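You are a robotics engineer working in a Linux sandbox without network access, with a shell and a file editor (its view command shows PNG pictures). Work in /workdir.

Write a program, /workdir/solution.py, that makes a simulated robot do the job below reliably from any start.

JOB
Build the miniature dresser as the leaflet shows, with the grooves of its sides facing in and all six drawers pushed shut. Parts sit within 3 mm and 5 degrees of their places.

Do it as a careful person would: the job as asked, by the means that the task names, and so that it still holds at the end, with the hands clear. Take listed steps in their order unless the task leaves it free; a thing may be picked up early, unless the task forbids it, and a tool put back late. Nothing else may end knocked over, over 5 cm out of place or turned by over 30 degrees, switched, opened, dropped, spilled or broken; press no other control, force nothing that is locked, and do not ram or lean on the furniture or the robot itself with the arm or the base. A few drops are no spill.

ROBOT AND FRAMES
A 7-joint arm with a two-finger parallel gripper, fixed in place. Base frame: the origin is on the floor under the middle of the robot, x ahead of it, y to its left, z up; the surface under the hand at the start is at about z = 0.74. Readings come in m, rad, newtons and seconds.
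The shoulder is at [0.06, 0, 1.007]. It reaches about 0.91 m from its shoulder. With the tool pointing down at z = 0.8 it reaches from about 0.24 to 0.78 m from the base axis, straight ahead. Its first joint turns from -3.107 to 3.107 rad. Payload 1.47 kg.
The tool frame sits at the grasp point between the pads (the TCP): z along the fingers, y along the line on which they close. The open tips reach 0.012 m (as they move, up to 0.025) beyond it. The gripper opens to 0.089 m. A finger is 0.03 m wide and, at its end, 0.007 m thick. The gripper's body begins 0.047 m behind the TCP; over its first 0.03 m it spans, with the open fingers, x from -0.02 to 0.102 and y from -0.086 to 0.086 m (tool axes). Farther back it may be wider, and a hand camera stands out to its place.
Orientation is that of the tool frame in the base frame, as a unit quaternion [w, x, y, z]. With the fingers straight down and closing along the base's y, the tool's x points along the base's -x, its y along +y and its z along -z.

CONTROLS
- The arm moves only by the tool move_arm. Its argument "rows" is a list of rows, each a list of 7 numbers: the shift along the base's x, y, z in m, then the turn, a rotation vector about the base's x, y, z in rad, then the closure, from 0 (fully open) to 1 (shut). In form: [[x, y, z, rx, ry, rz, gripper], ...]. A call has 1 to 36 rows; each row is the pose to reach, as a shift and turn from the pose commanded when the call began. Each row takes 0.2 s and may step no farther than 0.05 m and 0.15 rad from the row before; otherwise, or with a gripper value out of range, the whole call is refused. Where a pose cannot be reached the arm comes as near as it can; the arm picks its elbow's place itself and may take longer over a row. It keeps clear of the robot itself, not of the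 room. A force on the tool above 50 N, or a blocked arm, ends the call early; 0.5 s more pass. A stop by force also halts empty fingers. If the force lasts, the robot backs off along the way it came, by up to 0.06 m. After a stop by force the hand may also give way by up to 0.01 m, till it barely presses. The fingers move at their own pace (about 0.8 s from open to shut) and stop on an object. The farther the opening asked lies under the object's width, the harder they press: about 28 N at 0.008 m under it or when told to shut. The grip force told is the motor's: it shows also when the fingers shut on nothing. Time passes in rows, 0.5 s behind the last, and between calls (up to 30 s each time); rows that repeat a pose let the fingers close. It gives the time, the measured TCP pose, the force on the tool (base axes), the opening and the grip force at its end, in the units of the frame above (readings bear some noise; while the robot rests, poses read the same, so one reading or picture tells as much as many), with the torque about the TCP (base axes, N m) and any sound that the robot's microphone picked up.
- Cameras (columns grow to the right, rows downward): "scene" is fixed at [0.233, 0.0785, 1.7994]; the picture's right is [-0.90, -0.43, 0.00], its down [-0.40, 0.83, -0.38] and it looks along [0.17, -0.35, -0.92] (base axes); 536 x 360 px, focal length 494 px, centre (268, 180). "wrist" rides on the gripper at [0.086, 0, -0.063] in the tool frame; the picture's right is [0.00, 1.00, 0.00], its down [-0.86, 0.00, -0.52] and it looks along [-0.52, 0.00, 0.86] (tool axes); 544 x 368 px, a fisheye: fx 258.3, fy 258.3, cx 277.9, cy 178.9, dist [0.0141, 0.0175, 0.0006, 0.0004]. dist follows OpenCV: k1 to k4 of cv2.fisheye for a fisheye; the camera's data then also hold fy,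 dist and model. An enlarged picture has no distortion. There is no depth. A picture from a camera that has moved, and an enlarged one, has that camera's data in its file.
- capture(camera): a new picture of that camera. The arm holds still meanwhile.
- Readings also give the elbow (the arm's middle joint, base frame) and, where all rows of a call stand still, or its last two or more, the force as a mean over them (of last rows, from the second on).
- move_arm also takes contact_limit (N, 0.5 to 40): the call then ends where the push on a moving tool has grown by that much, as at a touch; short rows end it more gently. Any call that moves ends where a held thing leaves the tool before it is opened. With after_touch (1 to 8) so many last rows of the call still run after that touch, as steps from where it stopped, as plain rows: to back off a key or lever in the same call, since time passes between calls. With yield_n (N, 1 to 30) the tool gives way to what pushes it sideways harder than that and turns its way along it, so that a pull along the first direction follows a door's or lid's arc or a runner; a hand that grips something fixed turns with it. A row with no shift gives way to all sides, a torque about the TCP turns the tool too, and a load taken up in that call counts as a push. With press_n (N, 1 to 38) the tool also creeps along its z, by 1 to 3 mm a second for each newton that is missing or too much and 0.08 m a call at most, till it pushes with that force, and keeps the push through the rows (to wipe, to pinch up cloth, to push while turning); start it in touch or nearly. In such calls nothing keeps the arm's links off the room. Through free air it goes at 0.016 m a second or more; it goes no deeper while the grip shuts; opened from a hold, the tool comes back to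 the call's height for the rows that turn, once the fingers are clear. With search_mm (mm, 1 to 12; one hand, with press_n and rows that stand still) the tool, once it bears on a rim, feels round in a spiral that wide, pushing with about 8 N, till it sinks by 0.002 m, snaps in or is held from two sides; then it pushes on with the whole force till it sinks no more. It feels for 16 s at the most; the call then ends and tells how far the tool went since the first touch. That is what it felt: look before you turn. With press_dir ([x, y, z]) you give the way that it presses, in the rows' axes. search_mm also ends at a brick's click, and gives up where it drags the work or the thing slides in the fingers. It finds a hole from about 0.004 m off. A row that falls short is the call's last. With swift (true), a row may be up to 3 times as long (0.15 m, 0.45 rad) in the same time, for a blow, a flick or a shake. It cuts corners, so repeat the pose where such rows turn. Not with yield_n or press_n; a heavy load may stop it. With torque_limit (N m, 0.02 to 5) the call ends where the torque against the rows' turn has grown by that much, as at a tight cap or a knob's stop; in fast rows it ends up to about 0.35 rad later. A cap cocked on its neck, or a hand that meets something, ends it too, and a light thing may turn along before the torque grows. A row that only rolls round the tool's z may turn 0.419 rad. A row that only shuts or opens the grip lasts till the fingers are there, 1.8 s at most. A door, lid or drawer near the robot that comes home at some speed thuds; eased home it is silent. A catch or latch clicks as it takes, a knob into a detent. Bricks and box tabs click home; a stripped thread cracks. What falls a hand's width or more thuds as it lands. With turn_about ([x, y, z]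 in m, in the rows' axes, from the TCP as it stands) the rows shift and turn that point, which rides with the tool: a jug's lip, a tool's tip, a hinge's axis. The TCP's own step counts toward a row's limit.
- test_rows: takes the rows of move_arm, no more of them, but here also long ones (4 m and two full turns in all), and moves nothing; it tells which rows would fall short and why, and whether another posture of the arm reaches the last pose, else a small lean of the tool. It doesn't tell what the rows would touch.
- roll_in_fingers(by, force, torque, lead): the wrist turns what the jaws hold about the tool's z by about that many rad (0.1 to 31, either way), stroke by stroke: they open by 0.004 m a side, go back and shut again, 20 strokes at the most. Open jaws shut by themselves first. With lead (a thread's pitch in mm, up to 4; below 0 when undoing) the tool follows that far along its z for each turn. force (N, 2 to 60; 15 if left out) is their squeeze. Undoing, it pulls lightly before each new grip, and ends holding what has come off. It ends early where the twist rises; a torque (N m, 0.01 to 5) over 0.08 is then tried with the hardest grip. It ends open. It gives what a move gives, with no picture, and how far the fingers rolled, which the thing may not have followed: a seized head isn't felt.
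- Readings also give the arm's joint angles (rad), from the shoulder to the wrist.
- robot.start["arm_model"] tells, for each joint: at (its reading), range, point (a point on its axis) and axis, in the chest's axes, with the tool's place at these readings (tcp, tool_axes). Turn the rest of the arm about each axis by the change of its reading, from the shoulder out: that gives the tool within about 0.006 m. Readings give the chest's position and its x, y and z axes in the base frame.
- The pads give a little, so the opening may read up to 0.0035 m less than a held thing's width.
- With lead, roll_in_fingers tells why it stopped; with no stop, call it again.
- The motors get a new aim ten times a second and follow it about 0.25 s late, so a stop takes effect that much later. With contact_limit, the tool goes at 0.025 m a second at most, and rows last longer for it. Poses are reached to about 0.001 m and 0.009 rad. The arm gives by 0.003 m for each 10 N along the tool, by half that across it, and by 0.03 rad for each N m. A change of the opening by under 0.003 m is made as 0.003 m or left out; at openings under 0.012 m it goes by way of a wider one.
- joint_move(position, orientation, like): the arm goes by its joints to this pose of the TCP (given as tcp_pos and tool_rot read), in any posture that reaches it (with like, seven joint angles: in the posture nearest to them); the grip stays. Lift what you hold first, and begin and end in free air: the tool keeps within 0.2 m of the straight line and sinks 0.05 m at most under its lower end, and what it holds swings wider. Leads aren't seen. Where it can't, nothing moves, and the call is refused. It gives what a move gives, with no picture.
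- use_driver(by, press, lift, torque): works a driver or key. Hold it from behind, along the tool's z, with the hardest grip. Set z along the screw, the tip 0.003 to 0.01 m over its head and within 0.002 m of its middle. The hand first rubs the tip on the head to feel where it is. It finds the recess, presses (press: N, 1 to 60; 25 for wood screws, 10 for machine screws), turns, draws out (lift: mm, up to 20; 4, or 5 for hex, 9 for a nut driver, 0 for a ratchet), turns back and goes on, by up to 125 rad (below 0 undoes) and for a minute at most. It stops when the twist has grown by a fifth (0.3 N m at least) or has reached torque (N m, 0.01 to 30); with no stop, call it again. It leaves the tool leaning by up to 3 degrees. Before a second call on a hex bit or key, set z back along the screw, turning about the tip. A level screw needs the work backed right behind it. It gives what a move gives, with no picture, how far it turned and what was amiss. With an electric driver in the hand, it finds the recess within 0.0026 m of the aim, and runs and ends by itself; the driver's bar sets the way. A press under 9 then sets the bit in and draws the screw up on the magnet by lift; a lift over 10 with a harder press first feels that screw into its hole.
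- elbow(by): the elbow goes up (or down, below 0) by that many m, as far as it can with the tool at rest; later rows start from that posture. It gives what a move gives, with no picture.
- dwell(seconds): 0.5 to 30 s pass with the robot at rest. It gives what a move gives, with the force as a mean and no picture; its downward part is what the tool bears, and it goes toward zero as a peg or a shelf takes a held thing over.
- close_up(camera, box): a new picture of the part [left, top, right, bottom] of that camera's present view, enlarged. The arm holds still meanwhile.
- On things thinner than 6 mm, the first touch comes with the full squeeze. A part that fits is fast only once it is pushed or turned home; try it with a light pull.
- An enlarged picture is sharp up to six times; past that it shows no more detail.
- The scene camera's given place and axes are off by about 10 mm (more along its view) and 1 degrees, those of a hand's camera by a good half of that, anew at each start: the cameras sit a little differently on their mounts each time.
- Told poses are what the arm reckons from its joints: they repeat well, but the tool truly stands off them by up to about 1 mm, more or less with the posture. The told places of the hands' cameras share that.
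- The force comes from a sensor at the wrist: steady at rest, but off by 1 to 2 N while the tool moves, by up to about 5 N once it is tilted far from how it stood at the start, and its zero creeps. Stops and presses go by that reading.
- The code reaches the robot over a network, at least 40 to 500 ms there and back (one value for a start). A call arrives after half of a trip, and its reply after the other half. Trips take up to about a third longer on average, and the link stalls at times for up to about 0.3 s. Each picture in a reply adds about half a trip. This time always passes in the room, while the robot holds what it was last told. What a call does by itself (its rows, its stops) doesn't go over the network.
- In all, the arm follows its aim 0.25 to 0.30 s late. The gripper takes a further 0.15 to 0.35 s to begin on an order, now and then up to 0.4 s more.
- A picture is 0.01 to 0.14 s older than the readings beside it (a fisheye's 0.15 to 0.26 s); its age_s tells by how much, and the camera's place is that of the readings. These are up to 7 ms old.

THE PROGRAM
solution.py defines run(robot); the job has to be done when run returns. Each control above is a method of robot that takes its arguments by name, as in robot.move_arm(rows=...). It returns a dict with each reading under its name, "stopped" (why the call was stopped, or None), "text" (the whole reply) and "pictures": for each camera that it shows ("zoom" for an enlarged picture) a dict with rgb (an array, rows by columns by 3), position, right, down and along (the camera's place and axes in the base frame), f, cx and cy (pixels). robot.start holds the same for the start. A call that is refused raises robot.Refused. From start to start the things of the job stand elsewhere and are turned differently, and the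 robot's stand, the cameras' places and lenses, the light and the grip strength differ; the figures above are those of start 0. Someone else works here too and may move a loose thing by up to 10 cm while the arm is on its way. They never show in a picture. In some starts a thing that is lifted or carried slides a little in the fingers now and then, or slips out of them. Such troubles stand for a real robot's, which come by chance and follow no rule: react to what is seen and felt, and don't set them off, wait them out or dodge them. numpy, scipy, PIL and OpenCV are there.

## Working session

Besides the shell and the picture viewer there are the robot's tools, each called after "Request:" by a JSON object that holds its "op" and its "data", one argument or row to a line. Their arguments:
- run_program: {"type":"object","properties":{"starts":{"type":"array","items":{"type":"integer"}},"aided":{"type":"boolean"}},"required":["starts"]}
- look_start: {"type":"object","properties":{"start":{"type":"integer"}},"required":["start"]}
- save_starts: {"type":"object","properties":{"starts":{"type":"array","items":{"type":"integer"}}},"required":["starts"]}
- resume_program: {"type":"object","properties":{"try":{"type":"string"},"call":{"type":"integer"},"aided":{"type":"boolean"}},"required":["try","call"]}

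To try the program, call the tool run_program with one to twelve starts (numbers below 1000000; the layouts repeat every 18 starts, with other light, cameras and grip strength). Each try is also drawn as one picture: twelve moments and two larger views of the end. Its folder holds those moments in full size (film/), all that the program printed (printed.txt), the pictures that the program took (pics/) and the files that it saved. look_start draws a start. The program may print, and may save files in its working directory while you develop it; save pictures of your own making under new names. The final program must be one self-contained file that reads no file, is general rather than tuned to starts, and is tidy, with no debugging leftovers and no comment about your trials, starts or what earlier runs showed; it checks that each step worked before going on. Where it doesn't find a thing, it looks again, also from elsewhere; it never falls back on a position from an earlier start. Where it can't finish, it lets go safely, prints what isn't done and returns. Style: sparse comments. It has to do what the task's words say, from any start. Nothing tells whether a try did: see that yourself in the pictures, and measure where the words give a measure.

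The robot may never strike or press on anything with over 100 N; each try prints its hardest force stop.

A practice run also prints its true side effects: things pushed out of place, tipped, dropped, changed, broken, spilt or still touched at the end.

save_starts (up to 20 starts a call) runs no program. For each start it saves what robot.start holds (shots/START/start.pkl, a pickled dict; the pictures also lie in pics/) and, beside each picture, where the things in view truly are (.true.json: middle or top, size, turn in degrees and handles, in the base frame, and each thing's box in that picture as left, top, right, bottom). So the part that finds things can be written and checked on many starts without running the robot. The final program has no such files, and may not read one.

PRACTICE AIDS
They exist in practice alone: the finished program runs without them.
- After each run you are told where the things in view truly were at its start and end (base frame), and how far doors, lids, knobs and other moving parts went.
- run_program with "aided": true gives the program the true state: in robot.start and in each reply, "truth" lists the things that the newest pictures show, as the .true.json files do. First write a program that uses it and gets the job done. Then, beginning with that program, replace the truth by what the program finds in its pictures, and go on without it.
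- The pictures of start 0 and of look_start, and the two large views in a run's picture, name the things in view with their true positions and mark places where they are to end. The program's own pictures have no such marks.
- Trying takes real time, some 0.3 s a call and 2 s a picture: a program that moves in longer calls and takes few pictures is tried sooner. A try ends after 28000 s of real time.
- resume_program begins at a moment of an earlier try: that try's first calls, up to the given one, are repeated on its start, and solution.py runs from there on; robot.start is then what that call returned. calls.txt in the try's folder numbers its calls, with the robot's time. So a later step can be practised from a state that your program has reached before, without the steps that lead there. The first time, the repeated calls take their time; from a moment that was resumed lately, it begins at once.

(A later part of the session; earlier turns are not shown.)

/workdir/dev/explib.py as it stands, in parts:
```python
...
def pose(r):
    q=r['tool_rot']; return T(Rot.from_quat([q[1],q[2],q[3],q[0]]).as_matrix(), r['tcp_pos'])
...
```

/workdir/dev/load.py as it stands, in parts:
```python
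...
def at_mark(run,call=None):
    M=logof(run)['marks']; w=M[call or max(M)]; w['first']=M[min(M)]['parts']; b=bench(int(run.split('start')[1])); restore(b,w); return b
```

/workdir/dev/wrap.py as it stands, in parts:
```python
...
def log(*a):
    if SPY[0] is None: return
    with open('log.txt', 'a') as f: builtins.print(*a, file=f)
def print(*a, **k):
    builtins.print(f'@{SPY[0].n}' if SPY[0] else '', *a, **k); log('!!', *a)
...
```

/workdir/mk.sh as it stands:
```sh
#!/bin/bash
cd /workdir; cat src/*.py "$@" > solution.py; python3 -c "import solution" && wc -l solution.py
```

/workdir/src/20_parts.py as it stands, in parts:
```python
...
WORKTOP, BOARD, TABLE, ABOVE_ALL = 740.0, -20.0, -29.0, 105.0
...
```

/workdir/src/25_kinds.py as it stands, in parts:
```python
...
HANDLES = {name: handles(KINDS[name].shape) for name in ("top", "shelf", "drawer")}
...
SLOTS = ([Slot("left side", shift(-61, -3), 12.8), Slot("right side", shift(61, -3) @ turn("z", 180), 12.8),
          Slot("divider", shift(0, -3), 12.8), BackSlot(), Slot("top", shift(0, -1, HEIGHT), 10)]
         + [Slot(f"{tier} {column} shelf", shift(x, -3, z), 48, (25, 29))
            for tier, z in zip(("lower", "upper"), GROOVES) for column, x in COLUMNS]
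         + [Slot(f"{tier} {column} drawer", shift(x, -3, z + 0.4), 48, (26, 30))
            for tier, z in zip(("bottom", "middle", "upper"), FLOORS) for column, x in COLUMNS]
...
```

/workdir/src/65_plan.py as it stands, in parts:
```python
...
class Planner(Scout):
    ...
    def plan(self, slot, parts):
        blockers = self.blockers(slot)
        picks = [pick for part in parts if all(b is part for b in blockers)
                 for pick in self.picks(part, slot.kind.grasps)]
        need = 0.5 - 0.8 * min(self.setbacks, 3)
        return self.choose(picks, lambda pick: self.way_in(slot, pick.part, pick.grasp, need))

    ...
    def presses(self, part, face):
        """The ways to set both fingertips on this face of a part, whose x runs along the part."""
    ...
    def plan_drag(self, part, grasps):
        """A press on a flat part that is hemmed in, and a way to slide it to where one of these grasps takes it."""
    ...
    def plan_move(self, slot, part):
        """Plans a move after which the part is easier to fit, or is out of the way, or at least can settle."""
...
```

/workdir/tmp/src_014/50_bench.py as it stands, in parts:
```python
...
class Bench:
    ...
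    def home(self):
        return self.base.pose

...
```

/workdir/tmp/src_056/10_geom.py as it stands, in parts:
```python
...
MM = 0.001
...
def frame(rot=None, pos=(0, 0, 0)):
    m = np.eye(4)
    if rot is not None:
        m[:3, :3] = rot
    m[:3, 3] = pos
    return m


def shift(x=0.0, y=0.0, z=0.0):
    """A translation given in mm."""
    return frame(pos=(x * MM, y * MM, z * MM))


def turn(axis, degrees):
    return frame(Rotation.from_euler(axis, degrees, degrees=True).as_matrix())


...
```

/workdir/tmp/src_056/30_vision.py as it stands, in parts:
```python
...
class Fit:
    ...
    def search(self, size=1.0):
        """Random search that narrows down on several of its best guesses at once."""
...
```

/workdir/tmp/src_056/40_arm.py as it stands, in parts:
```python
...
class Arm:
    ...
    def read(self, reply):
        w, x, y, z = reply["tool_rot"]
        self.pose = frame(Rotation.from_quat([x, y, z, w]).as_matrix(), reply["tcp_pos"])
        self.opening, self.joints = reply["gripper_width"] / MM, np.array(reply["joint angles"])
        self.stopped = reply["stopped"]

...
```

Request:
{"op": "run_program", "data": {
  "starts": [130,131,132,133,134,135,136,137,138,139,140,141]
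}}

```text
start 130: the program ran to its end; ended at 1262 s after 691 calls; force stops 0; side effects: none; picture: runs/059_start130/film.png
truly, at the start (base frame, m): dresser side middle [0.415, 0.25, 0.805], turned -90.0 degrees; dresser divider middle [0.415, 0.315, 0.805], turned -90.0 degrees; dresser side middle [0.415, 0.38, 0.805], turned 90.0 degrees; dresser back middle [0.502, 0.37, 0.8], turned -90.0 degrees; dresser top middle [0.312, 0.275, 0.762], turned -90.0 degrees; gallery rail middle [0.33, 0.435, 0.763], turned -90.0 degrees; drawer shelf middle [0.31, -0.035, 0.76], turned -90.0 degrees; drawer shelf middle [0.31, -0.115, 0.76], turned -90.0 degrees; drawer shelf middle [0.31, -0.195, 0.76], turned -90.0 degrees; drawer shelf middle [0.31, -0.275, 0.76], turned -90.0 degrees; miniature drawer middle [0.413, -0.069, 0.762], turned -94.0 degrees; miniature drawer middle [0.551, -0.157, 0.762], turned 77.0 degrees; miniature drawer middle [0.551, -0.282, 0.762], turned -85.0 degrees; miniature drawer middle [0.279, 0.081, 0.762], turned -161.0 degrees; miniature drawer middle [0.231, -0.038, 0.759], turned -35.0 degrees; miniature drawer middle [0.392, -0.25, 0.762], turned 175.0 degrees
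truly, at the end (base frame, m): dresser side middle [0.468, 0.161, 0.813], turned -90.0 degrees; dresser divider middle [0.469, 0.1, 0.813], turned -90.0 degrees; dresser side middle [0.469, 0.039, 0.813], turned 90.0 degrees; dresser top middle [0.471, 0.1, 0.863], turned -90.0 degrees; gallery rail middle [0.49, 0.1, 0.874], turned -90.0 degrees; drawer shelf middle [0.469, 0.069, 0.83], turned 90.0 degrees; drawer shelf middle [0.469, 0.131, 0.83], turned 90.0 degrees; drawer shelf middle [0.469, 0.069, 0.798], turned 90.0 degrees; drawer shelf middle [0.469, 0.131, 0.798], turned -90.0 degrees; miniature drawer middle [0.464, 0.131, 0.845], turned -90.0 degrees; miniature drawer middle [0.464, 0.069, 0.782], turned -90.0 degrees; miniature drawer middle [0.464, 0.131, 0.813], turned -90.0 degrees; miniature drawer middle [0.464, 0.069, 0.813], turned -90.0 degrees; miniature drawer middle [0.465, 0.069, 0.845], turned -90.0 degrees; miniature drawer middle [0.464, 0.131, 0.782], turned -90.0 degrees; dresser leaflet middle [0.692, 0.114, 0.873], turned -88.0 degrees
The dresser is built and its drawers are shut.

start 131: the program ran to its end; ended at 1135 s after 637 calls; force stops 0; side effects: none; picture: runs/059_start131/film.png
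truly, at the start (base frame, m): dresser side middle [0.223, 0.576, 0.805], turned -45.0 degrees; dresser divider middle [0.177, 0.622, 0.805], turned -45.0 degrees; dresser side middle [0.131, 0.668, 0.805], turned 135.0 degrees; dresser back middle [0.2, 0.723, 0.8], turned -45.0 degrees; dresser top middle [0.132, 0.521, 0.762], turned -45.0 degrees; gallery rail middle [0.032, 0.647, 0.763], turned -45.0 degrees; drawer shelf middle [0.35, 0.301, 0.76], turned -45.0 degrees; drawer shelf middle [0.407, 0.244, 0.76], turned -45.0 degrees; drawer shelf middle [0.463, 0.187, 0.76], turned -45.0 degrees; drawer shelf middle [0.52, 0.131, 0.76], turned -45.0 degrees; miniature drawer middle [0.506, 0.421, 0.762], turned -45.0 degrees; miniature drawer middle [0.559, 0.379, 0.762], turned -39.0 degrees; miniature drawer middle [0.695, 0.261, 0.762], turned -153.0 degrees; miniature drawer middle [0.236, 0.386, 0.762], turned -79.0 degrees; miniature drawer middle [0.503, 0.29, 0.762], turned -45.0 degrees; miniature drawer middle [0.618, 0.174, 0.762], turned 104.0 degrees
truly, at the end (base frame, m): dresser side middle [0.324, 0.549, 0.813], turned -45.0 degrees; dresser divider middle [0.367, 0.506, 0.813], turned -45.0 degrees; dresser side middle [0.41, 0.463, 0.813], turned 135.0 degrees; dresser back middle [0.386, 0.525, 0.807], turned 135.0 degrees; dresser top middle [0.368, 0.508, 0.863], turned -45.0 degrees; gallery rail middle [0.382, 0.521, 0.874], turned -45.0 degrees; drawer shelf middle [0.345, 0.528, 0.83], turned 135.0 degrees; drawer shelf middle [0.389, 0.484, 0.83], turned 135.0 degrees; drawer shelf middle [0.389, 0.484, 0.798], turned 135.0 degrees; drawer shelf middle [0.345, 0.528, 0.798], turned 135.0 degrees; miniature drawer middle [0.341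, 0.525, 0.813], turned -45.0 degrees; miniature drawer middle [0.342, 0.525, 0.845], turned -45.0 degrees; miniature drawer middle [0.386, 0.481, 0.782], turned -45.0 degrees; miniature drawer middle [0.341, 0.525, 0.782], turned -45.0 degrees; miniature drawer middle [0.385, 0.481, 0.813], turned -45.0 degrees; miniature drawer middle [0.386, 0.481, 0.845], turned -45.0 degrees
The dresser is built and its drawers are shut.

start 132: the program ran to its end; ended at 542 s after 298 calls; force stops 0; side effects: none; picture: runs/059_start132/film.png
truly, at the start (base frame, m): dresser side middle [0.258, 0.541, 0.805], turned -45.0 degrees; dresser divider middle [0.212, 0.587, 0.805], turned -45.0 degrees; dresser side middle [0.166, 0.633, 0.805], turned 135.0 degrees; dresser back middle [0.235, 0.687, 0.8], turned -45.0 degrees; dresser top middle [0.168, 0.486, 0.762], turned -45.0 degrees; gallery rail middle [0.067, 0.612, 0.763], turned -45.0 degrees; drawer shelf middle [0.385, 0.265, 0.76], turned -45.0 degrees; drawer shelf middle [0.442, 0.209, 0.76], turned -45.0 degrees; drawer shelf middle [0.499, 0.152, 0.76], turned -45.0 degrees; drawer shelf middle [0.555, 0.095, 0.76], turned -45.0 degrees; miniature drawer middle [0.285, 0.32, 0.762], turned -104.0 degrees; miniature drawer middle [0.535, 0.409, 0.762], turned -166.0 degrees; miniature drawer middle [0.728, 0.236, 0.762], turned -51.0 degrees; miniature drawer middle [0.443, 0.303, 0.762], turned 55.0 degrees; miniature drawer middle [0.556, 0.285, 0.762], turned -88.0 degrees; miniature drawer middle [0.581, 0.195, 0.762], turned 134.0 degrees
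truly, at the end (base frame, m): dresser side middle [0.443, 0.428, 0.813], turned 135.0 degrees; dresser divider middle [0.4, 0.472, 0.813], turned -45.0 degrees; dresser side middle [0.357, 0.515, 0.813], turned -45.0 degrees; dresser back middle [0.419, 0.49, 0.807], turned -45.0 degrees; dresser top middle [0.464, 0.538, 0.753], turned -48.0 degrees; gallery rail middle [0.067, 0.612, 0.763], turned -45.0 degrees; drawer shelf middle [0.385, 0.265, 0.76], turned -45.0 degrees; drawer shelf middle [0.442, 0.209, 0.76], turned -45.0 degrees; drawer shelf middle [0.499, 0.152, 0.76], turned -45.0 degrees; drawer shelf middle [0.555, 0.095, 0.76], turned -45.0 degrees; miniature drawer middle [0.285, 0.32, 0.762], turned -103.0 degrees; miniature drawer middle [0.654, 0.302, 0.762], turned -165.0 degrees; miniature drawer middle [0.728, 0.236, 0.762], turned -51.0 degrees; miniature drawer middle [0.443, 0.303, 0.762], turned 55.0 degrees; miniature drawer middle [0.581, 0.195, 0.762], turned 134.0 degrees; dresser plinth middle [0.402, 0.474, 0.759], turned -45.0 degrees
top: the arm didn't get there (stopped in row 1: the held thing left the tool; the commanded pose is now the measured one)
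top: no top can be brought to its place
top: no top can be brought to its place
top: no top can be brought to its place
top: no top can be brought to its place
top: no top can be brought to its place
top: no top can be brought to its place
Stopped: the top couldn't be fitted.
Not done: top, lower left shelf, lower right shelf, upper left shelf, upper right shelf, bottom left drawer, bottom right drawer, middle left drawer, middle right drawer, upper left drawer, upper right drawer, rail.

start 133: the program ran to its end; ended at 1149 s after 622 calls; force stops 0; side effects: none; picture: runs/059_start133/film.png
truly, at the start (base frame, m): dresser side middle [0.415, 0.2, 0.805], turned -90.0 degrees; dresser divider middle [0.415, 0.265, 0.805], turned -90.0 degrees; dresser side middle [0.415, 0.33, 0.805], turned 90.0 degrees; dresser back middle [0.502, 0.32, 0.8], turned -90.0 degrees; dresser top middle [0.312, 0.225, 0.762], turned -90.0 degrees; gallery rail middle [0.33, 0.385, 0.763], turned -90.0 degrees; drawer shelf middle [0.31, -0.085, 0.76], turned -90.0 degrees; drawer shelf middle [0.31, -0.165, 0.76], turned -90.0 degrees; drawer shelf middle [0.31, -0.245, 0.76], turned -90.0 degrees; drawer shelf middle [0.31, -0.325, 0.76], turned -90.0 degrees; miniature drawer middle [0.492, -0.092, 0.762], turned 48.0 degrees; miniature drawer middle [0.52, -0.276, 0.762], turned 178.0 degrees; miniature drawer middle [0.445, -0.383, 0.759], turned 32.0 degrees; miniature drawer middle [0.294, 0.076, 0.762], turned 62.0 degrees; miniature drawer middle [0.402, -0.14, 0.762], turned -100.0 degrees; miniature drawer middle [0.386, -0.247, 0.762], turned 27.0 degrees
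truly, at the end (base frame, m): dresser side middle [0.466, 0.11, 0.813], turned -90.0 degrees; dresser divider middle [0.466, 0.049, 0.813], turned -90.0 degrees; dresser side middle [0.467, -0.012, 0.813], turned 90.0 degrees; dresser top middle [0.468, 0.049, 0.863], turned -90.0 degrees; gallery rail middle [0.488, 0.049, 0.874], turned -90.0 degrees; drawer shelf middle [0.467, 0.08, 0.83], turned 90.0 degrees; drawer shelf middle [0.467, 0.018, 0.798], turned 90.0 degrees; drawer shelf middle [0.467, 0.08, 0.798], turned 90.0 degrees; drawer shelf middle [0.467, 0.018, 0.83], turned 90.0 degrees; miniature drawer middle [0.462, 0.018, 0.782], turned -90.0 degrees; miniature drawer middle [0.461, 0.08, 0.782], turned -90.0 degrees; miniature drawer middle [0.463, 0.018, 0.845], turned -89.0 degrees; miniature drawer middle [0.462, 0.018, 0.813], turned -90.0 degrees; miniature drawer middle [0.462, 0.08, 0.845], turned -90.0 degrees; miniature drawer middle [0.462, 0.08, 0.813], turned -90.0 degrees; dresser leaflet middle [0.68, 0.05, 0.873], turned -90.0 degrees
The dresser is built and its drawers are shut.

start 134: the program ran to its end; ended at 1269 s after 731 calls; force stops 0; side effects: none; picture: runs/059_start134/film.png
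truly, at the start (base frame, m): dresser side middle [0.293, 0.576, 0.805], turned -45.0 degrees; dresser divider middle [0.247, 0.622, 0.805], turned -45.0 degrees; dresser side middle [0.202, 0.668, 0.805], turned 135.0 degrees; dresser back middle [0.27, 0.723, 0.8], turned -45.0 degrees; dresser top middle [0.203, 0.521, 0.762], turned -45.0 degrees; gallery rail middle [0.103, 0.647, 0.763], turned -45.0 degrees; drawer shelf middle [0.421, 0.301, 0.76], turned -45.0 degrees; drawer shelf middle [0.477, 0.244, 0.76], turned -45.0 degrees; drawer shelf middle [0.534, 0.187, 0.76], turned -45.0 degrees; drawer shelf middle [0.59, 0.131, 0.76], turned -45.0 degrees; miniature drawer middle [0.391, 0.646, 0.762], turned 139.0 degrees; miniature drawer middle [0.663, 0.374, 0.762], turned -39.0 degrees; miniature drawer middle [0.776, 0.251, 0.762], turned 43.0 degrees; miniature drawer middle [0.476, 0.374, 0.762], turned 154.0 degrees; miniature drawer middle [0.599, 0.291, 0.762], turned 51.0 degrees; miniature drawer middle [0.662, 0.221, 0.762], turned -9.0 degrees
truly, at the end (base frame, m): dresser side middle [0.393, 0.55, 0.813], turned -46.0 degrees; dresser divider middle [0.436, 0.507, 0.813], turned -45.0 degrees; dresser side middle [0.479, 0.464, 0.813], turned 135.0 degrees; dresser top middle [0.437, 0.509, 0.863], turned -45.0 degrees; gallery rail middle [0.451, 0.522, 0.874], turned -45.0 degrees; drawer shelf middle [0.414, 0.529, 0.798], turned 135.0 degrees; drawer shelf middle [0.458, 0.486, 0.83], turned 135.0 degrees; drawer shelf middle [0.413, 0.528, 0.83], turned 135.0 degrees; drawer shelf middle [0.458, 0.486, 0.798], turned 135.0 degrees; miniature drawer middle [0.455, 0.482, 0.813], turned -45.0 degrees; miniature drawer middle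 [0.411, 0.525, 0.813], turned -45.0 degrees; miniature drawer middle [0.455, 0.482, 0.845], turned -45.0 degrees; miniature drawer middle [0.412, 0.527, 0.845], turned -45.0 degrees; miniature drawer middle [0.411, 0.526, 0.782], turned -45.0 degrees; miniature drawer middle [0.454, 0.482, 0.782], turned -45.0 degrees; dresser plinth middle [0.438, 0.509, 0.759], turned -45.0 degrees
back: there is no free way
rail: the arm didn't get there (stopped in row 5: the held thing left the tool; the commanded pose is now the measured one)
The dresser is built and its drawers are shut.

start 135: the program ran to its end; ended at 1520 s after 787 calls; force stops 0; side effects: none; picture: runs/059_start135/film.png
truly, at the start (base frame, m): dresser side middle [0.223, 0.576, 0.805], turned -45.0 degrees; dresser divider middle [0.177, 0.622, 0.805], turned -45.0 degrees; dresser side middle [0.131, 0.668, 0.805], turned 135.0 degrees; dresser back middle [0.2, 0.723, 0.8], turned -45.0 degrees; dresser top middle [0.132, 0.521, 0.762], turned -45.0 degrees; gallery rail middle [0.032, 0.647, 0.763], turned -45.0 degrees; drawer shelf middle [0.35, 0.301, 0.76], turned -45.0 degrees; drawer shelf middle [0.407, 0.244, 0.76], turned -45.0 degrees; drawer shelf middle [0.463, 0.187, 0.76], turned -45.0 degrees; drawer shelf middle [0.52, 0.131, 0.76], turned -45.0 degrees; miniature drawer middle [0.452, 0.379, 0.762], turned -38.0 degrees; miniature drawer middle [0.419, 0.144, 0.762], turned -135.0 degrees; miniature drawer middle [0.642, 0.387, 0.759], turned 80.0 degrees; miniature drawer middle [0.314, 0.636, 0.762], turned -81.0 degrees; miniature drawer middle [0.5, 0.323, 0.762], turned -124.0 degrees; miniature drawer middle [0.603, 0.19, 0.762], turned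 147.0 degrees
truly, at the end (base frame, m): dresser side middle [0.315, 0.549, 0.813], turned -44.0 degrees; dresser divider middle [0.359, 0.506, 0.813], turned -44.0 degrees; dresser side middle [0.403, 0.464, 0.813], turned 136.0 degrees; dresser top middle [0.36, 0.508, 0.863], turned -44.0 degrees; gallery rail middle [0.374, 0.522, 0.874], turned -44.0 degrees; drawer shelf middle [0.382, 0.485, 0.798], turned 136.0 degrees; drawer shelf middle [0.337, 0.528, 0.83], turned 136.0 degrees; drawer shelf middle [0.382, 0.485, 0.83], turned 136.0 degrees; drawer shelf middle [0.337, 0.528, 0.798], turned 136.0 degrees; miniature drawer middle [0.378, 0.481, 0.813], turned -44.0 degrees; miniature drawer middle [0.333, 0.525, 0.782], turned -44.0 degrees; miniature drawer middle [0.378, 0.482, 0.845], turned -44.0 degrees; miniature drawer middle [0.334, 0.526, 0.845], turned -44.0 degrees; miniature drawer middle [0.378, 0.481, 0.782], turned -44.0 degrees; miniature drawer middle [0.334, 0.525, 0.813], turned -44.0 degrees; dresser plinth middle [0.361, 0.508, 0.759], turned -44.0 degrees
back: it doesn't go in
upper right shelf: the arm didn't get there (stopped in row 6: the held thing left the tool; the commanded pose is now the measured one)
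middle right drawer: the drawer isn't where it was
The dresser is built and its drawers are shut.

start 136: the program ran to its end; ended at 1255 s after 735 calls; force stops 0; side effects: none; picture: runs/059_start136/film.png
truly, at the start (base frame, m): dresser side middle [0.223, 0.506, 0.805], turned -45.0 degrees; dresser divider middle [0.177, 0.552, 0.805], turned -45.0 degrees; dresser side middle [0.131, 0.598, 0.805], turned 135.0 degrees; dresser back middle [0.2, 0.652, 0.8], turned -45.0 degrees; dresser top middle [0.132, 0.45, 0.762], turned -45.0 degrees; gallery rail middle [0.032, 0.576, 0.763], turned -45.0 degrees; drawer shelf middle [0.35, 0.23, 0.76], turned -45.0 degrees; drawer shelf middle [0.407, 0.173, 0.76], turned -45.0 degrees; drawer shelf middle [0.463, 0.117, 0.76], turned -45.0 degrees; drawer shelf middle [0.52, 0.06, 0.76], turned -45.0 degrees; miniature drawer middle [0.479, 0.369, 0.762], turned -77.0 degrees; miniature drawer middle [0.549, 0.239, 0.762], turned 73.0 degrees; miniature drawer middle [0.722, 0.232, 0.759], turned 130.0 degrees; miniature drawer middle [0.432, 0.25, 0.762], turned -37.0 degrees; miniature drawer middle [0.247, 0.239, 0.762], turned -65.0 degrees; miniature drawer middle [0.647, 0.174, 0.762], turned -165.0 degrees
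truly, at the end (base frame, m): dresser side middle [0.323, 0.481, 0.813], turned -45.0 degrees; dresser divider middle [0.367, 0.438, 0.813], turned -45.0 degrees; dresser side middle [0.41, 0.395, 0.813], turned 135.0 degrees; dresser top middle [0.368, 0.439, 0.863], turned -45.0 degrees; gallery rail middle [0.382, 0.453, 0.874], turned -45.0 degrees; drawer shelf middle [0.389, 0.416, 0.798], turned 135.0 degrees; drawer shelf middle [0.345, 0.46, 0.83], turned 135.0 degrees; drawer shelf middle [0.345, 0.46, 0.798], turned -45.0 degrees; drawer shelf middle [0.389, 0.416, 0.83], turned 135.0 degrees; miniature drawer middle [0.385, 0.413, 0.845], turned -45.0 degrees; miniature drawer middle [0.386, 0.414, 0.782], turned -45.0 degrees; miniature drawer middle [0.342, 0.457, 0.845], turned -45.0 degrees; miniature drawer middle [0.386, 0.413, 0.813], turned -45.0 degrees; miniature drawer middle [0.342, 0.457, 0.813], turned -45.0 degrees; miniature drawer middle [0.342, 0.457, 0.782], turned -45.0 degrees; dresser plinth middle [0.369, 0.44, 0.759], turned -45.0 degrees
bottom left drawer: the drawer isn't where it was
upper right drawer: the drawer isn't where it was
The dresser is built and its drawers are shut.

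start 137: the program ran to its end; ended at 1146 s after 650 calls; force stops 0; side effects: none; picture: runs/059_start137/film.png
truly, at the start (base frame, m): dresser side middle [0.223, 0.576, 0.805], turned -45.0 degrees; dresser divider middle [0.177, 0.622, 0.805], turned -45.0 degrees; dresser side middle [0.131, 0.668, 0.805], turned 135.0 degrees; dresser back middle [0.2, 0.723, 0.8], turned -45.0 degrees; dresser top middle [0.132, 0.521, 0.762], turned -45.0 degrees; gallery rail middle [0.032, 0.647, 0.763], turned -45.0 degrees; drawer shelf middle [0.35, 0.301, 0.76], turned -45.0 degrees; drawer shelf middle [0.407, 0.244, 0.76], turned -45.0 degrees; drawer shelf middle [0.463, 0.187, 0.76], turned -45.0 degrees; drawer shelf middle [0.52, 0.131, 0.76], turned -45.0 degrees; miniature drawer middle [0.487, 0.431, 0.762], turned 13.0 degrees; miniature drawer middle [0.608, 0.348, 0.762], turned 121.0 degrees; miniature drawer middle [0.729, 0.26, 0.76], turned 6.0 degrees; miniature drawer middle [0.223, 0.356, 0.762], turned -144.0 degrees; miniature drawer middle [0.503, 0.29, 0.762], turned -45.0 degrees; miniature drawer middle [0.653, 0.213, 0.762], turned 143.0 degrees
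truly, at the end (base frame, m): dresser side middle [0.325, 0.553, 0.813], turned -45.0 degrees; dresser divider middle [0.368, 0.51, 0.813], turned -45.0 degrees; dresser side middle [0.412, 0.467, 0.813], turned 136.0 degrees; dresser top middle [0.37, 0.511, 0.863], turned -45.0 degrees; gallery rail middle [0.383, 0.525, 0.874], turned -45.0 degrees; drawer shelf middle [0.346, 0.532, 0.83], turned 135.0 degrees; drawer shelf middle [0.391, 0.488, 0.798], turned 135.0 degrees; drawer shelf middle [0.391, 0.488, 0.83], turned -45.0 degrees; drawer shelf middle [0.346, 0.532, 0.798], turned 135.0 degrees; miniature drawer middle [0.388, 0.485, 0.782], turned -44.0 degrees; miniature drawer middle [0.343, 0.528, 0.845], turned -44.0 degrees; miniature drawer middle [0.387, 0.485, 0.845], turned -44.0 degrees; miniature drawer middle [0.343, 0.529, 0.782], turned -44.0 degrees; miniature drawer middle [0.387, 0.485, 0.813], turned -45.0 degrees; miniature drawer middle [0.343, 0.529, 0.813], turned -45.0 degrees; dresser plinth middle [0.37, 0.512, 0.759], turned -45.0 degrees
The dresser is built and its drawers are shut.

start 138: the program ran to its end; ended at 1269 s after 645 calls; force stops 0; side effects: none; picture: runs/059_start138/film.png
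truly, at the start (base frame, m): dresser side middle [0.187, 0.541, 0.805], turned -45.0 degrees; dresser divider middle [0.141, 0.587, 0.805], turned -45.0 degrees; dresser side middle [0.095, 0.633, 0.805], turned 135.0 degrees; dresser back middle [0.164, 0.687, 0.8], turned -45.0 degrees; dresser top middle [0.097, 0.486, 0.762], turned -45.0 degrees; gallery rail middle [-0.004, 0.612, 0.763], turned -45.0 degrees; drawer shelf middle [0.315, 0.265, 0.76], turned -45.0 degrees; drawer shelf middle [0.371, 0.209, 0.76], turned -45.0 degrees; drawer shelf middle [0.428, 0.152, 0.76], turned -45.0 degrees; drawer shelf middle [0.484, 0.095, 0.76], turned -45.0 degrees; miniature drawer middle [0.425, 0.258, 0.762], turned -168.0 degrees; miniature drawer middle [0.523, 0.292, 0.762], turned 119.0 degrees; miniature drawer middle [0.635, 0.316, 0.761], turned 168.0 degrees; miniature drawer middle [0.394, 0.364, 0.762], turned 50.0 degrees; miniature drawer middle [0.675, 0.218, 0.762], turned -158.0 degrees; miniature drawer middle [0.6, 0.178, 0.762], turned 117.0 degrees
truly, at the end (base frame, m): dresser side middle [0.288, 0.515, 0.813], turned -45.0 degrees; dresser divider middle [0.331, 0.471, 0.813], turned -45.0 degrees; dresser side middle [0.374, 0.428, 0.813], turned 135.0 degrees; dresser top middle [0.332, 0.473, 0.863], turned -45.0 degrees; gallery rail middle [0.346, 0.487, 0.874], turned -45.0 degrees; drawer shelf middle [0.309, 0.494, 0.83], turned 135.0 degrees; drawer shelf middle [0.309, 0.494, 0.798], turned 135.0 degrees; drawer shelf middle [0.353, 0.449, 0.798], turned 135.0 degrees; drawer shelf middle [0.353, 0.449, 0.83], turned 135.0 degrees; miniature drawer middle [0.349, 0.446, 0.782], turned -45.0 degrees; miniature drawer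 middle [0.306, 0.491, 0.813], turned -45.0 degrees; miniature drawer middle [0.349, 0.446, 0.845], turned -45.0 degrees; miniature drawer middle [0.306, 0.491, 0.845], turned -45.0 degrees; miniature drawer middle [0.306, 0.491, 0.782], turned -45.0 degrees; miniature drawer middle [0.35, 0.447, 0.813], turned -45.0 degrees; dresser plinth middle [0.333, 0.473, 0.759], turned -45.0 degrees
The dresser is built and its drawers are shut.

start 139: the program ran to its end; ended at 1496 s after 744 calls; force stops 0; side effects: none; picture: runs/059_start139/film.png
truly, at the start (base frame, m): dresser side middle [0.415, 0.2, 0.805], turned -90.0 degrees; dresser divider middle [0.415, 0.265, 0.805], turned -90.0 degrees; dresser side middle [0.415, 0.33, 0.805], turned 90.0 degrees; dresser back middle [0.502, 0.32, 0.8], turned -90.0 degrees; dresser top middle [0.312, 0.225, 0.762], turned -90.0 degrees; gallery rail middle [0.33, 0.385, 0.763], turned -90.0 degrees; drawer shelf middle [0.31, -0.085, 0.76], turned -90.0 degrees; drawer shelf middle [0.31, -0.165, 0.76], turned -90.0 degrees; drawer shelf middle [0.31, -0.245, 0.76], turned -90.0 degrees; drawer shelf middle [0.31, -0.325, 0.76], turned -90.0 degrees; miniature drawer middle [0.509, -0.095, 0.762], turned 11.0 degrees; miniature drawer middle [0.486, -0.188, 0.762], turned 82.0 degrees; miniature drawer middle [0.511, -0.354, 0.762], turned -42.0 degrees; miniature drawer middle [0.272, -0.004, 0.762], turned 178.0 degrees; miniature drawer middle [0.411, -0.2, 0.762], turned -90.0 degrees; miniature drawer middle [0.383, -0.349, 0.762], turned 75.0 degrees
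truly, at the end (base frame, m): dresser side middle [0.466, 0.111, 0.813], turned -90.0 degrees; dresser divider middle [0.466, 0.05, 0.813], turned -90.0 degrees; dresser side middle [0.467, -0.011, 0.813], turned 90.0 degrees; dresser back middle [0.493, 0.05, 0.807], turned -90.0 degrees; dresser top middle [0.468, 0.05, 0.863], turned -90.0 degrees; gallery rail middle [0.487, 0.05, 0.874], turned -90.0 degrees; drawer shelf middle [0.467, 0.019, 0.798], turned 90.0 degrees; drawer shelf middle [0.466, 0.081, 0.798], turned 90.0 degrees; drawer shelf middle [0.468, 0.019, 0.83], turned 90.0 degrees; drawer shelf middle [0.467, 0.081, 0.83], turned -90.0 degrees; miniature drawer middle [0.461, 0.019, 0.782], turned -90.0 degrees; miniature drawer middle [0.461, 0.019, 0.845], turned -90.0 degrees; miniature drawer middle [0.462, 0.019, 0.813], turned -90.0 degrees; miniature drawer middle [0.462, 0.081, 0.845], turned -90.0 degrees; miniature drawer middle [0.462, 0.081, 0.813], turned -90.0 degrees; miniature drawer middle [0.461, 0.081, 0.782], turned -90.0 degrees
upper right shelf: the shelf isn't where it was
upper right drawer: the arm was stopped on its way (stopped in row 13: the held thing left the tool; the commanded pose is now the measured one)
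The dresser is built and its drawers are shut.

start 140: the program ran to its end; ended at 1113 s after 645 calls; force stops 0; side effects: none; picture: runs/059_start140/film.png
truly, at the start (base frame, m): dresser side middle [0.258, 0.541, 0.805], turned -45.0 degrees; dresser divider middle [0.212, 0.587, 0.805], turned -45.0 degrees; dresser side middle [0.166, 0.633, 0.805], turned 135.0 degrees; dresser back middle [0.235, 0.687, 0.8], turned -45.0 degrees; dresser top middle [0.168, 0.486, 0.762], turned -45.0 degrees; gallery rail middle [0.067, 0.612, 0.763], turned -45.0 degrees; drawer shelf middle [0.385, 0.265, 0.76], turned -45.0 degrees; drawer shelf middle [0.442, 0.209, 0.76], turned -45.0 degrees; drawer shelf middle [0.499, 0.152, 0.76], turned -45.0 degrees; drawer shelf middle [0.555, 0.095, 0.76], turned -45.0 degrees; miniature drawer middle [0.55, 0.371, 0.762], turned 147.0 degrees; miniature drawer middle [0.619, 0.31, 0.762], turned -125.0 degrees; miniature drawer middle [0.706, 0.172, 0.76], turned -8.0 degrees; miniature drawer middle [0.242, 0.316, 0.762], turned -40.0 degrees; miniature drawer middle [0.5, 0.3, 0.762], turned -100.0 degrees; miniature drawer middle [0.594, 0.218, 0.762], turned 180.0 degrees
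truly, at the end (base frame, m): dresser side middle [0.356, 0.515, 0.813], turned -45.0 degrees; dresser divider middle [0.4, 0.472, 0.813], turned -45.0 degrees; dresser side middle [0.443, 0.429, 0.813], turned 135.0 degrees; dresser top middle [0.401, 0.473, 0.863], turned -45.0 degrees; gallery rail middle [0.414, 0.487, 0.874], turned -45.0 degrees; drawer shelf middle [0.378, 0.494, 0.83], turned 135.0 degrees; drawer shelf middle [0.422, 0.451, 0.798], turned 135.0 degrees; drawer shelf middle [0.422, 0.45, 0.83], turned 135.0 degrees; drawer shelf middle [0.378, 0.494, 0.798], turned 135.0 degrees; miniature drawer middle [0.418, 0.447, 0.845], turned -45.0 degrees; miniature drawer middle [0.419, 0.447, 0.813], turned -45.0 degrees; miniature drawer middle [0.374, 0.491, 0.845], turned -45.0 degrees; miniature drawer middle [0.374, 0.49, 0.813], turned -45.0 degrees; miniature drawer middle [0.375, 0.491, 0.782], turned -45.0 degrees; miniature drawer middle [0.419, 0.447, 0.782], turned -45.0 degrees; dresser plinth middle [0.402, 0.474, 0.759], turned -45.0 degrees
The dresser is built and its drawers are shut.

start 141: the program ran to its end; ended at 1202 s after 693 calls; force stops 0; side effects: none; picture: runs/059_start141/film.png
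truly, at the start (base frame, m): dresser side middle [0.329, 0.541, 0.805], turned -45.0 degrees; dresser divider middle [0.283, 0.587, 0.805], turned -45.0 degrees; dresser side middle [0.237, 0.633, 0.805], turned 135.0 degrees; dresser back middle [0.306, 0.687, 0.8], turned -45.0 degrees; dresser top middle [0.238, 0.486, 0.762], turned -45.0 degrees; gallery rail middle [0.138, 0.612, 0.763], turned -45.0 degrees; drawer shelf middle [0.456, 0.265, 0.76], turned -45.0 degrees; drawer shelf middle [0.513, 0.209, 0.76], turned -45.0 degrees; drawer shelf middle [0.569, 0.152, 0.76], turned -45.0 degrees; drawer shelf middle [0.626, 0.095, 0.76], turned -45.0 degrees; miniature drawer middle [0.628, 0.391, 0.762], turned 141.0 degrees; miniature drawer middle [0.512, 0.344, 0.762], turned -133.0 degrees; miniature drawer middle [0.775, 0.292, 0.762], turned -144.0 degrees; miniature drawer middle [0.321, 0.369, 0.762], turned -72.0 degrees; miniature drawer middle [0.602, 0.273, 0.762], turned -59.0 degrees; miniature drawer middle [0.737, 0.177, 0.762], turned 36.0 degrees
truly, at the end (base frame, m): dresser side middle [0.431, 0.517, 0.813], turned -45.0 degrees; dresser divider middle [0.474, 0.474, 0.813], turned -45.0 degrees; dresser side middle [0.518, 0.431, 0.813], turned 136.0 degrees; dresser top middle [0.476, 0.475, 0.863], turned -45.0 degrees; gallery rail middle [0.489, 0.489, 0.874], turned -45.0 degrees; drawer shelf middle [0.453, 0.496, 0.83], turned 135.0 degrees; drawer shelf middle [0.497, 0.453, 0.83], turned 135.0 degrees; drawer shelf middle [0.497, 0.452, 0.798], turned 135.0 degrees; drawer shelf middle [0.453, 0.496, 0.798], turned 135.0 degrees; miniature drawer middle [0.494, 0.449, 0.813], turned -45.0 degrees; miniature drawer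 middle [0.493, 0.449, 0.845], turned -45.0 degrees; miniature drawer middle [0.449, 0.492, 0.813], turned -45.0 degrees; miniature drawer middle [0.449, 0.493, 0.782], turned -45.0 degrees; miniature drawer middle [0.493, 0.449, 0.782], turned -45.0 degrees; miniature drawer middle [0.449, 0.492, 0.845], turned -45.0 degrees; dresser plinth middle [0.476, 0.476, 0.759], turned -45.0 degrees
The dresser is built and its drawers are shut.
```

View /workdir/runs/059_start132/film.png

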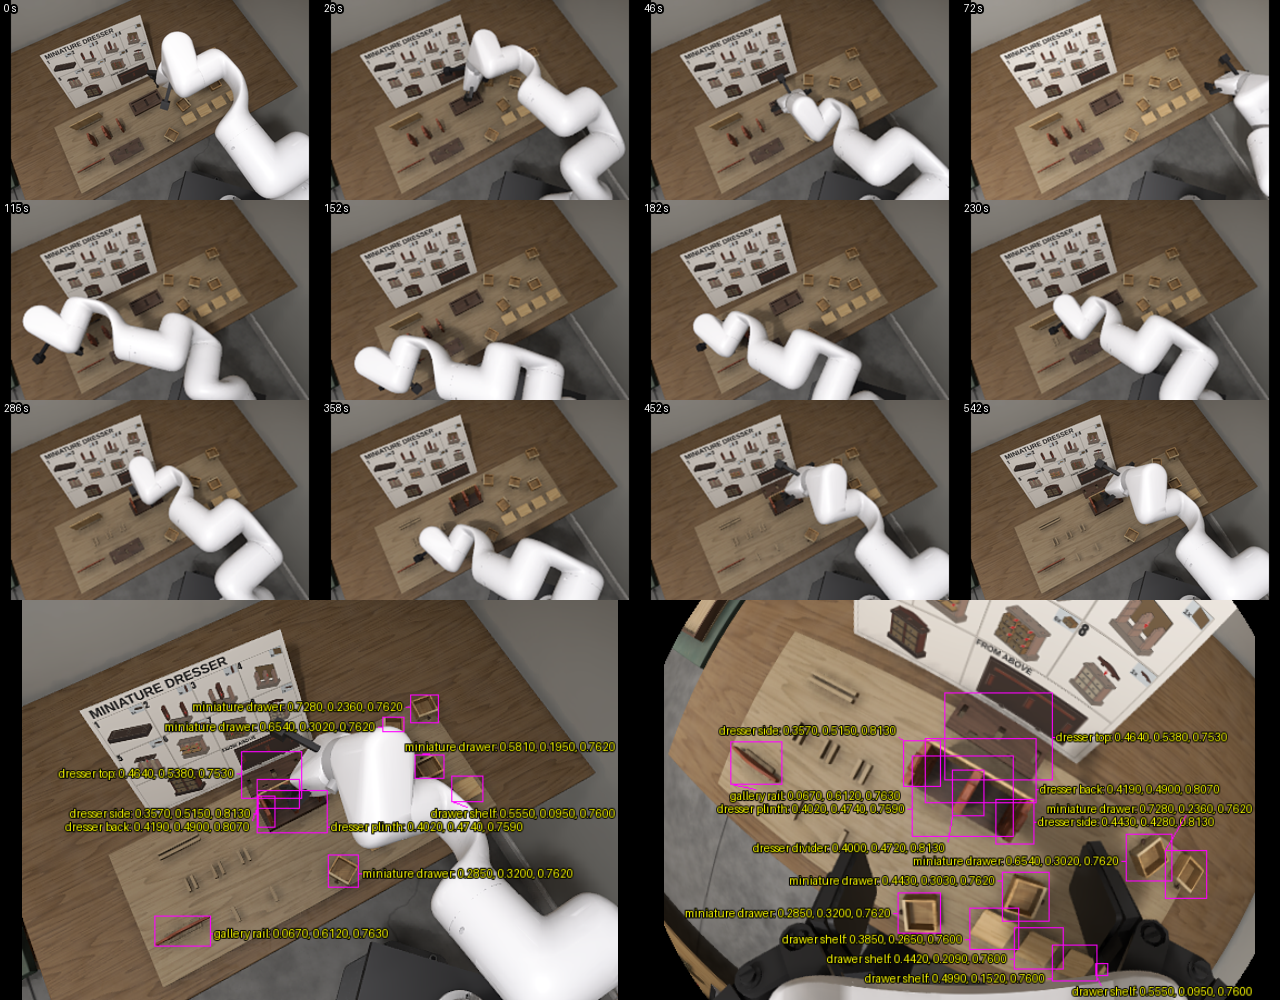

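```bash
cd /workdir; sed -n 120,200p dev/wrap.py; cat dev/load.py dev/resume.py dev/drops.py dev/x_next.py; tail -5 runs/059_start132/calls.txt
```

```text
_run = run
def run(robot):
    spy = SPY[0] = Spy(robot)
    if RESUME:
        spy.start = {**spy.start, **spy.dwell(seconds=0.5)}; spy.start['pictures'] = spy.capture(camera='wrist')['pictures']
        Builder.prepare = lambda b: restore(b, pickle.loads(RESUME))
    if 'main' in globals(): Builder.assemble = main
    try: _run(spy)
    except Exception: print(traceback.format_exc()[-700:])
    print('t', spy.clock); dump()
_withdraw = Builder.withdraw
def withdraw(b):
    print('drift', (inv(b.home) @ b.site)[:2, 3] / MM, f'{rotvec(inv(b.home) @ b.site)[2] / DEG:.1f}'); _withdraw(b)
Builder.withdraw = withdraw
import sys,pickle,json,time,glob,functools
sys.path.insert(0,'/workdir')
from solution import *
import solution
from PIL import Image
@functools.cache
def files(run):
    fs=[f for f in sorted(glob.glob(f'/workdir/runs/{run}/pics/*.png'),key=lambda f:int(f.split('/')[-1].split('_')[0])) if '/000_' not in f and f.count('.')==1]
    if 'RESUME = b' in open(f'/workdir/runs/{run}/solution.py').read(): fs=fs[next(i for i,f in enumerate(fs) if '_wrist' in f):]
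    return fs
def pic(run,index):
    f=files(run)[index-1]; d=json.load(open(f[:-4]+'.json')); d['rgb']=np.array(Image.open(f).convert('RGB')); d['file']=f; return d
def views(run, items):
    vs=[]
    for index,tool,opening,pose in items:
        p=pic(run,index); v=View(p,tool,opening); v.pose=pose; v.file=p['file']; vs.append(v)
    return vs
def bench(start, cls=None):
    class R: pass
    R.start=pickle.load(open(f'/workdir/shots/{start%18}/start.pkl','rb'))
    return (cls or Builder)(R)
@functools.cache
def logof(run): return pickle.load(open(f'/workdir/runs/{run}/log.pkl','rb'))
def case(run,k):
    F=logof(run)['fits'][k]; b=bench(int(run.split('start')[1])); restore(b,F['world']); vs=views(run,F['views'])
    parts=[([b.base]+b.parts)[p] if isinstance(p,int) else Part(KINDS[p[0]],p[1]) for p in F['parts']]
    return b,parts,vs,F
def draw(fits, view, colours=((0,255,0),(0,0,255),(255,200,0)), gamma=0.7):
    im=(255*(np.ascontiguousarray(view.rgb[...,::-1])/255)**gamma).astype(np.uint8)
    for fit,c in zip(fits,colours):
        for (v,shape,seen,covers),t in zip(fit.sights,getattr(fit,'traces',[])):
            if v is view:
                for p,w in zip(v.pixels(apply(seen(fit.d),t.points)),t.weight):
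                    if w>0.05: cv2.circle(im,tuple(np.int32(p*16)),12,c,-1,cv2.LINE_AA,4)
    cv2.putText(im,' '.join(f'{f.support:.2f}' for f in fits),(4,530),0,0.6,(0,255,255),2)
    return im
def sheet(ims,cols,out='tmp/m.png',scale=1.0):
    ims=list(ims)+[0*ims[0]]*(-len(ims)%cols)
    m=np.vstack([np.hstack(ims[i:i+cols]) for i in range(0,len(ims),cols)]); cv2.imwrite(out,cv2.resize(m,None,fx=scale,fy=scale,interpolation=cv2.INTER_AREA))

def at_mark(run,call=None):
    M=logof(run)['marks']; w=M[call or max(M)]; w['first']=M[min(M)]['parts']; b=bench(int(run.split('start')[1])); restore(b,w); return b
import sys,pickle
run,call=sys.argv[1],int(sys.argv[2])
M=pickle.load(open(f'/workdir/runs/{run}/log.pkl','rb'))['marks']; w=M[call]
F=pickle.load(open(f'/workdir/runs/{sys.argv[3]}/log.pkl','rb'))['marks'] if len(sys.argv)>3 else M
w['first']=F[min(F)]['parts']
if len(sys.argv)>3: w.pop('stands',None)
open('/workdir/solution.py','a').write(f'\nRESUME = {pickle.dumps(w)!r}\n')

# ---- fault injection (practice only)
DROP = dict(rng=None, slots=None, left=None)
_install, _move = Builder.install, Arm.move
def install(b, slot):
    if DROP['rng'] is None:
        rng = DROP['rng'] = np.random.default_rng(int(abs(b.home[0, 3] * 1e7)) % 100000)
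        DROP['slots'] = {SLOTS[k] for k in WHICH(rng)}
    if slot in DROP['slots']:
        DROP['slots'].discard(slot); DROP['left'] = DROP['rng'].uniform(0.0, 1.0); DROP['name'] = slot.name; DROP['b'] = b
    try: return _install(b, slot)
    finally: DROP['left'] = None
def move(a, *legs, touch=None, **o):
    if DROP['left'] is None: return _move(a, *legs, touch=touch, **o)
    share, DROP['left'] = DROP['left'], None
    ps = [a.aim] + [l[0] for l in legs]; d = np.cumsum([0] + [gap(p, q)[0] + 1e-3 for p, q in zip(ps, ps[1:])])
    u = np.interp(share * d[-1], d, np.arange(len(d))); n = int(u)
    _move(a, *legs[:n], (between(ps[n], ps[n + 1], u - n), legs[n][1]), touch=touch)
    was = a.closure; a.grip(a.opening + 14); a.closure = was; _move(a, (a.aim, 1))
    print('DROP', DROP['name'], np.round(apply(inv(DROP['b'].home) @ a.pose @ DROP['b'].hold, DROP['b'].held.kind.shape.middle) / MM))
    a.stopped = 'dropped'
    return False
Builder.install, Arm.move = install, move
def WHICH(rng): return [rng.integers(0, 3), 4, rng.integers(5, 9), *rng.choice(np.arange(9, 15), 2, replace=False), 15]

def main(b):
    slot = next(s for s in SLOTS if s not in b.done)
    b.fill(slot)
    print('done', [s.name for s in b.done])
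294 530.4 s close_up
295 533.0 s move_arm
296 534.2 s dwell
297 534.3 s close_up
298 541.9 s move_arm
```

```bash
cd /workdir; ./mk.sh dev/wrap.py; grep -h bearings runs/057_start1*/log.txt | head -12; grep -h "== top mark\|== rail mark\|== back mark" runs/057_start12[0-3]/log.txt; cat > tmp/t.py <<'E'
from dev.load import *
import re
run='057_start120'
mk=int(re.search(r'== top mark (\d+)',open(f'runs/{run}/log.txt').read())[1])
b=at_mark(run,mk); b.floor=TABLE
top=next(p for p in b.parts if p.kind.name=='top')
top.pose=b.home@shift(-1,89,BOARD)@turn('z',-3)
slot=SLOTS[4]
t=time.time()
print(b.plan(slot,[top]), b.plan_move(slot,top), time.time()-t)
size=(top.kind.shape.high-top.kind.shape.low)/MM
mid=frame(top.pose[:3,:3],top.centre)@shift(z=4.5)
ps=list(b.presses(top,mid)); print(len(ps), [round(p.cost,1) for p in ps])
t=time.time(); print(b.plan_drag(top,HANDLES['top']), time.time()-t)
E
python3 -m tmp.t
```

```text
2274 solution.py
  bearings [0.23 0.28] [-282.  118.  -29.] [154. 328. 275.]
  bearings [0.14 0.27] [-234.  120.  -29.] [202. 330. 275.]
  bearings [0.15 0.3 ] [-266.    127.69  -29.  ] [170.   337.69 275.  ]
  bearings [0.14 0.24] [-190.    114.42  -29.  ] [242.   324.42 275.  ]
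  bearings [0.16 0.28] [-190.  120.  -29.] [246. 330. 275.]
  bearings [0.1  0.23] [-190.  132.  -29.] [242. 342. 275.]
  bearings [0.17 0.27] [-226.    115.55  -29.  ] [210.   325.55 275.  ]
  bearings [0.15 0.24] [-214.  126.  -29.] [218. 336. 275.]
  bearings [0.13 0.21] [-290.   129.7  -29. ] [142.  339.7 275. ]
  bearings [0.2  0.31] [-250.    119.82  -29.  ] [186.   329.82 275.  ]
  bearings [0.15 0.24] [-230.    111.66  -29.  ] [202.   321.66 275.  ]
  bearings [0.18 0.33] [-202.  122.  -29.] [234. 332. 275.]
== back mark 167 t=323
== back mark 189 t=362
== top mark 192 t=367
== top mark 215 t=405
== rail mark 587 t=1059
== rail mark 611 t=1099
== back mark 171 t=365
== back mark 194 t=405
== top mark 197 t=410
== top mark 221 t=456
== rail mark 620 t=1211
== rail mark 664 t=1280
== back mark 172 t=311
== back mark 199 t=356
== top mark 202 t=360
== top mark 225 t=393
== rail mark 616 t=1007
== rail mark 714 t=1124
== rail mark 740 t=1166
== back mark 167 t=317
== back mark 194 t=362
== top mark 198 t=368
== top mark 221 t=402
== rail mark 666 t=1113
== rail mark 690 t=1149
 None None 1.995332956314087
 2 [np.float64(1.5), np.float64(1.5)]
 None 4.962177276611328
```

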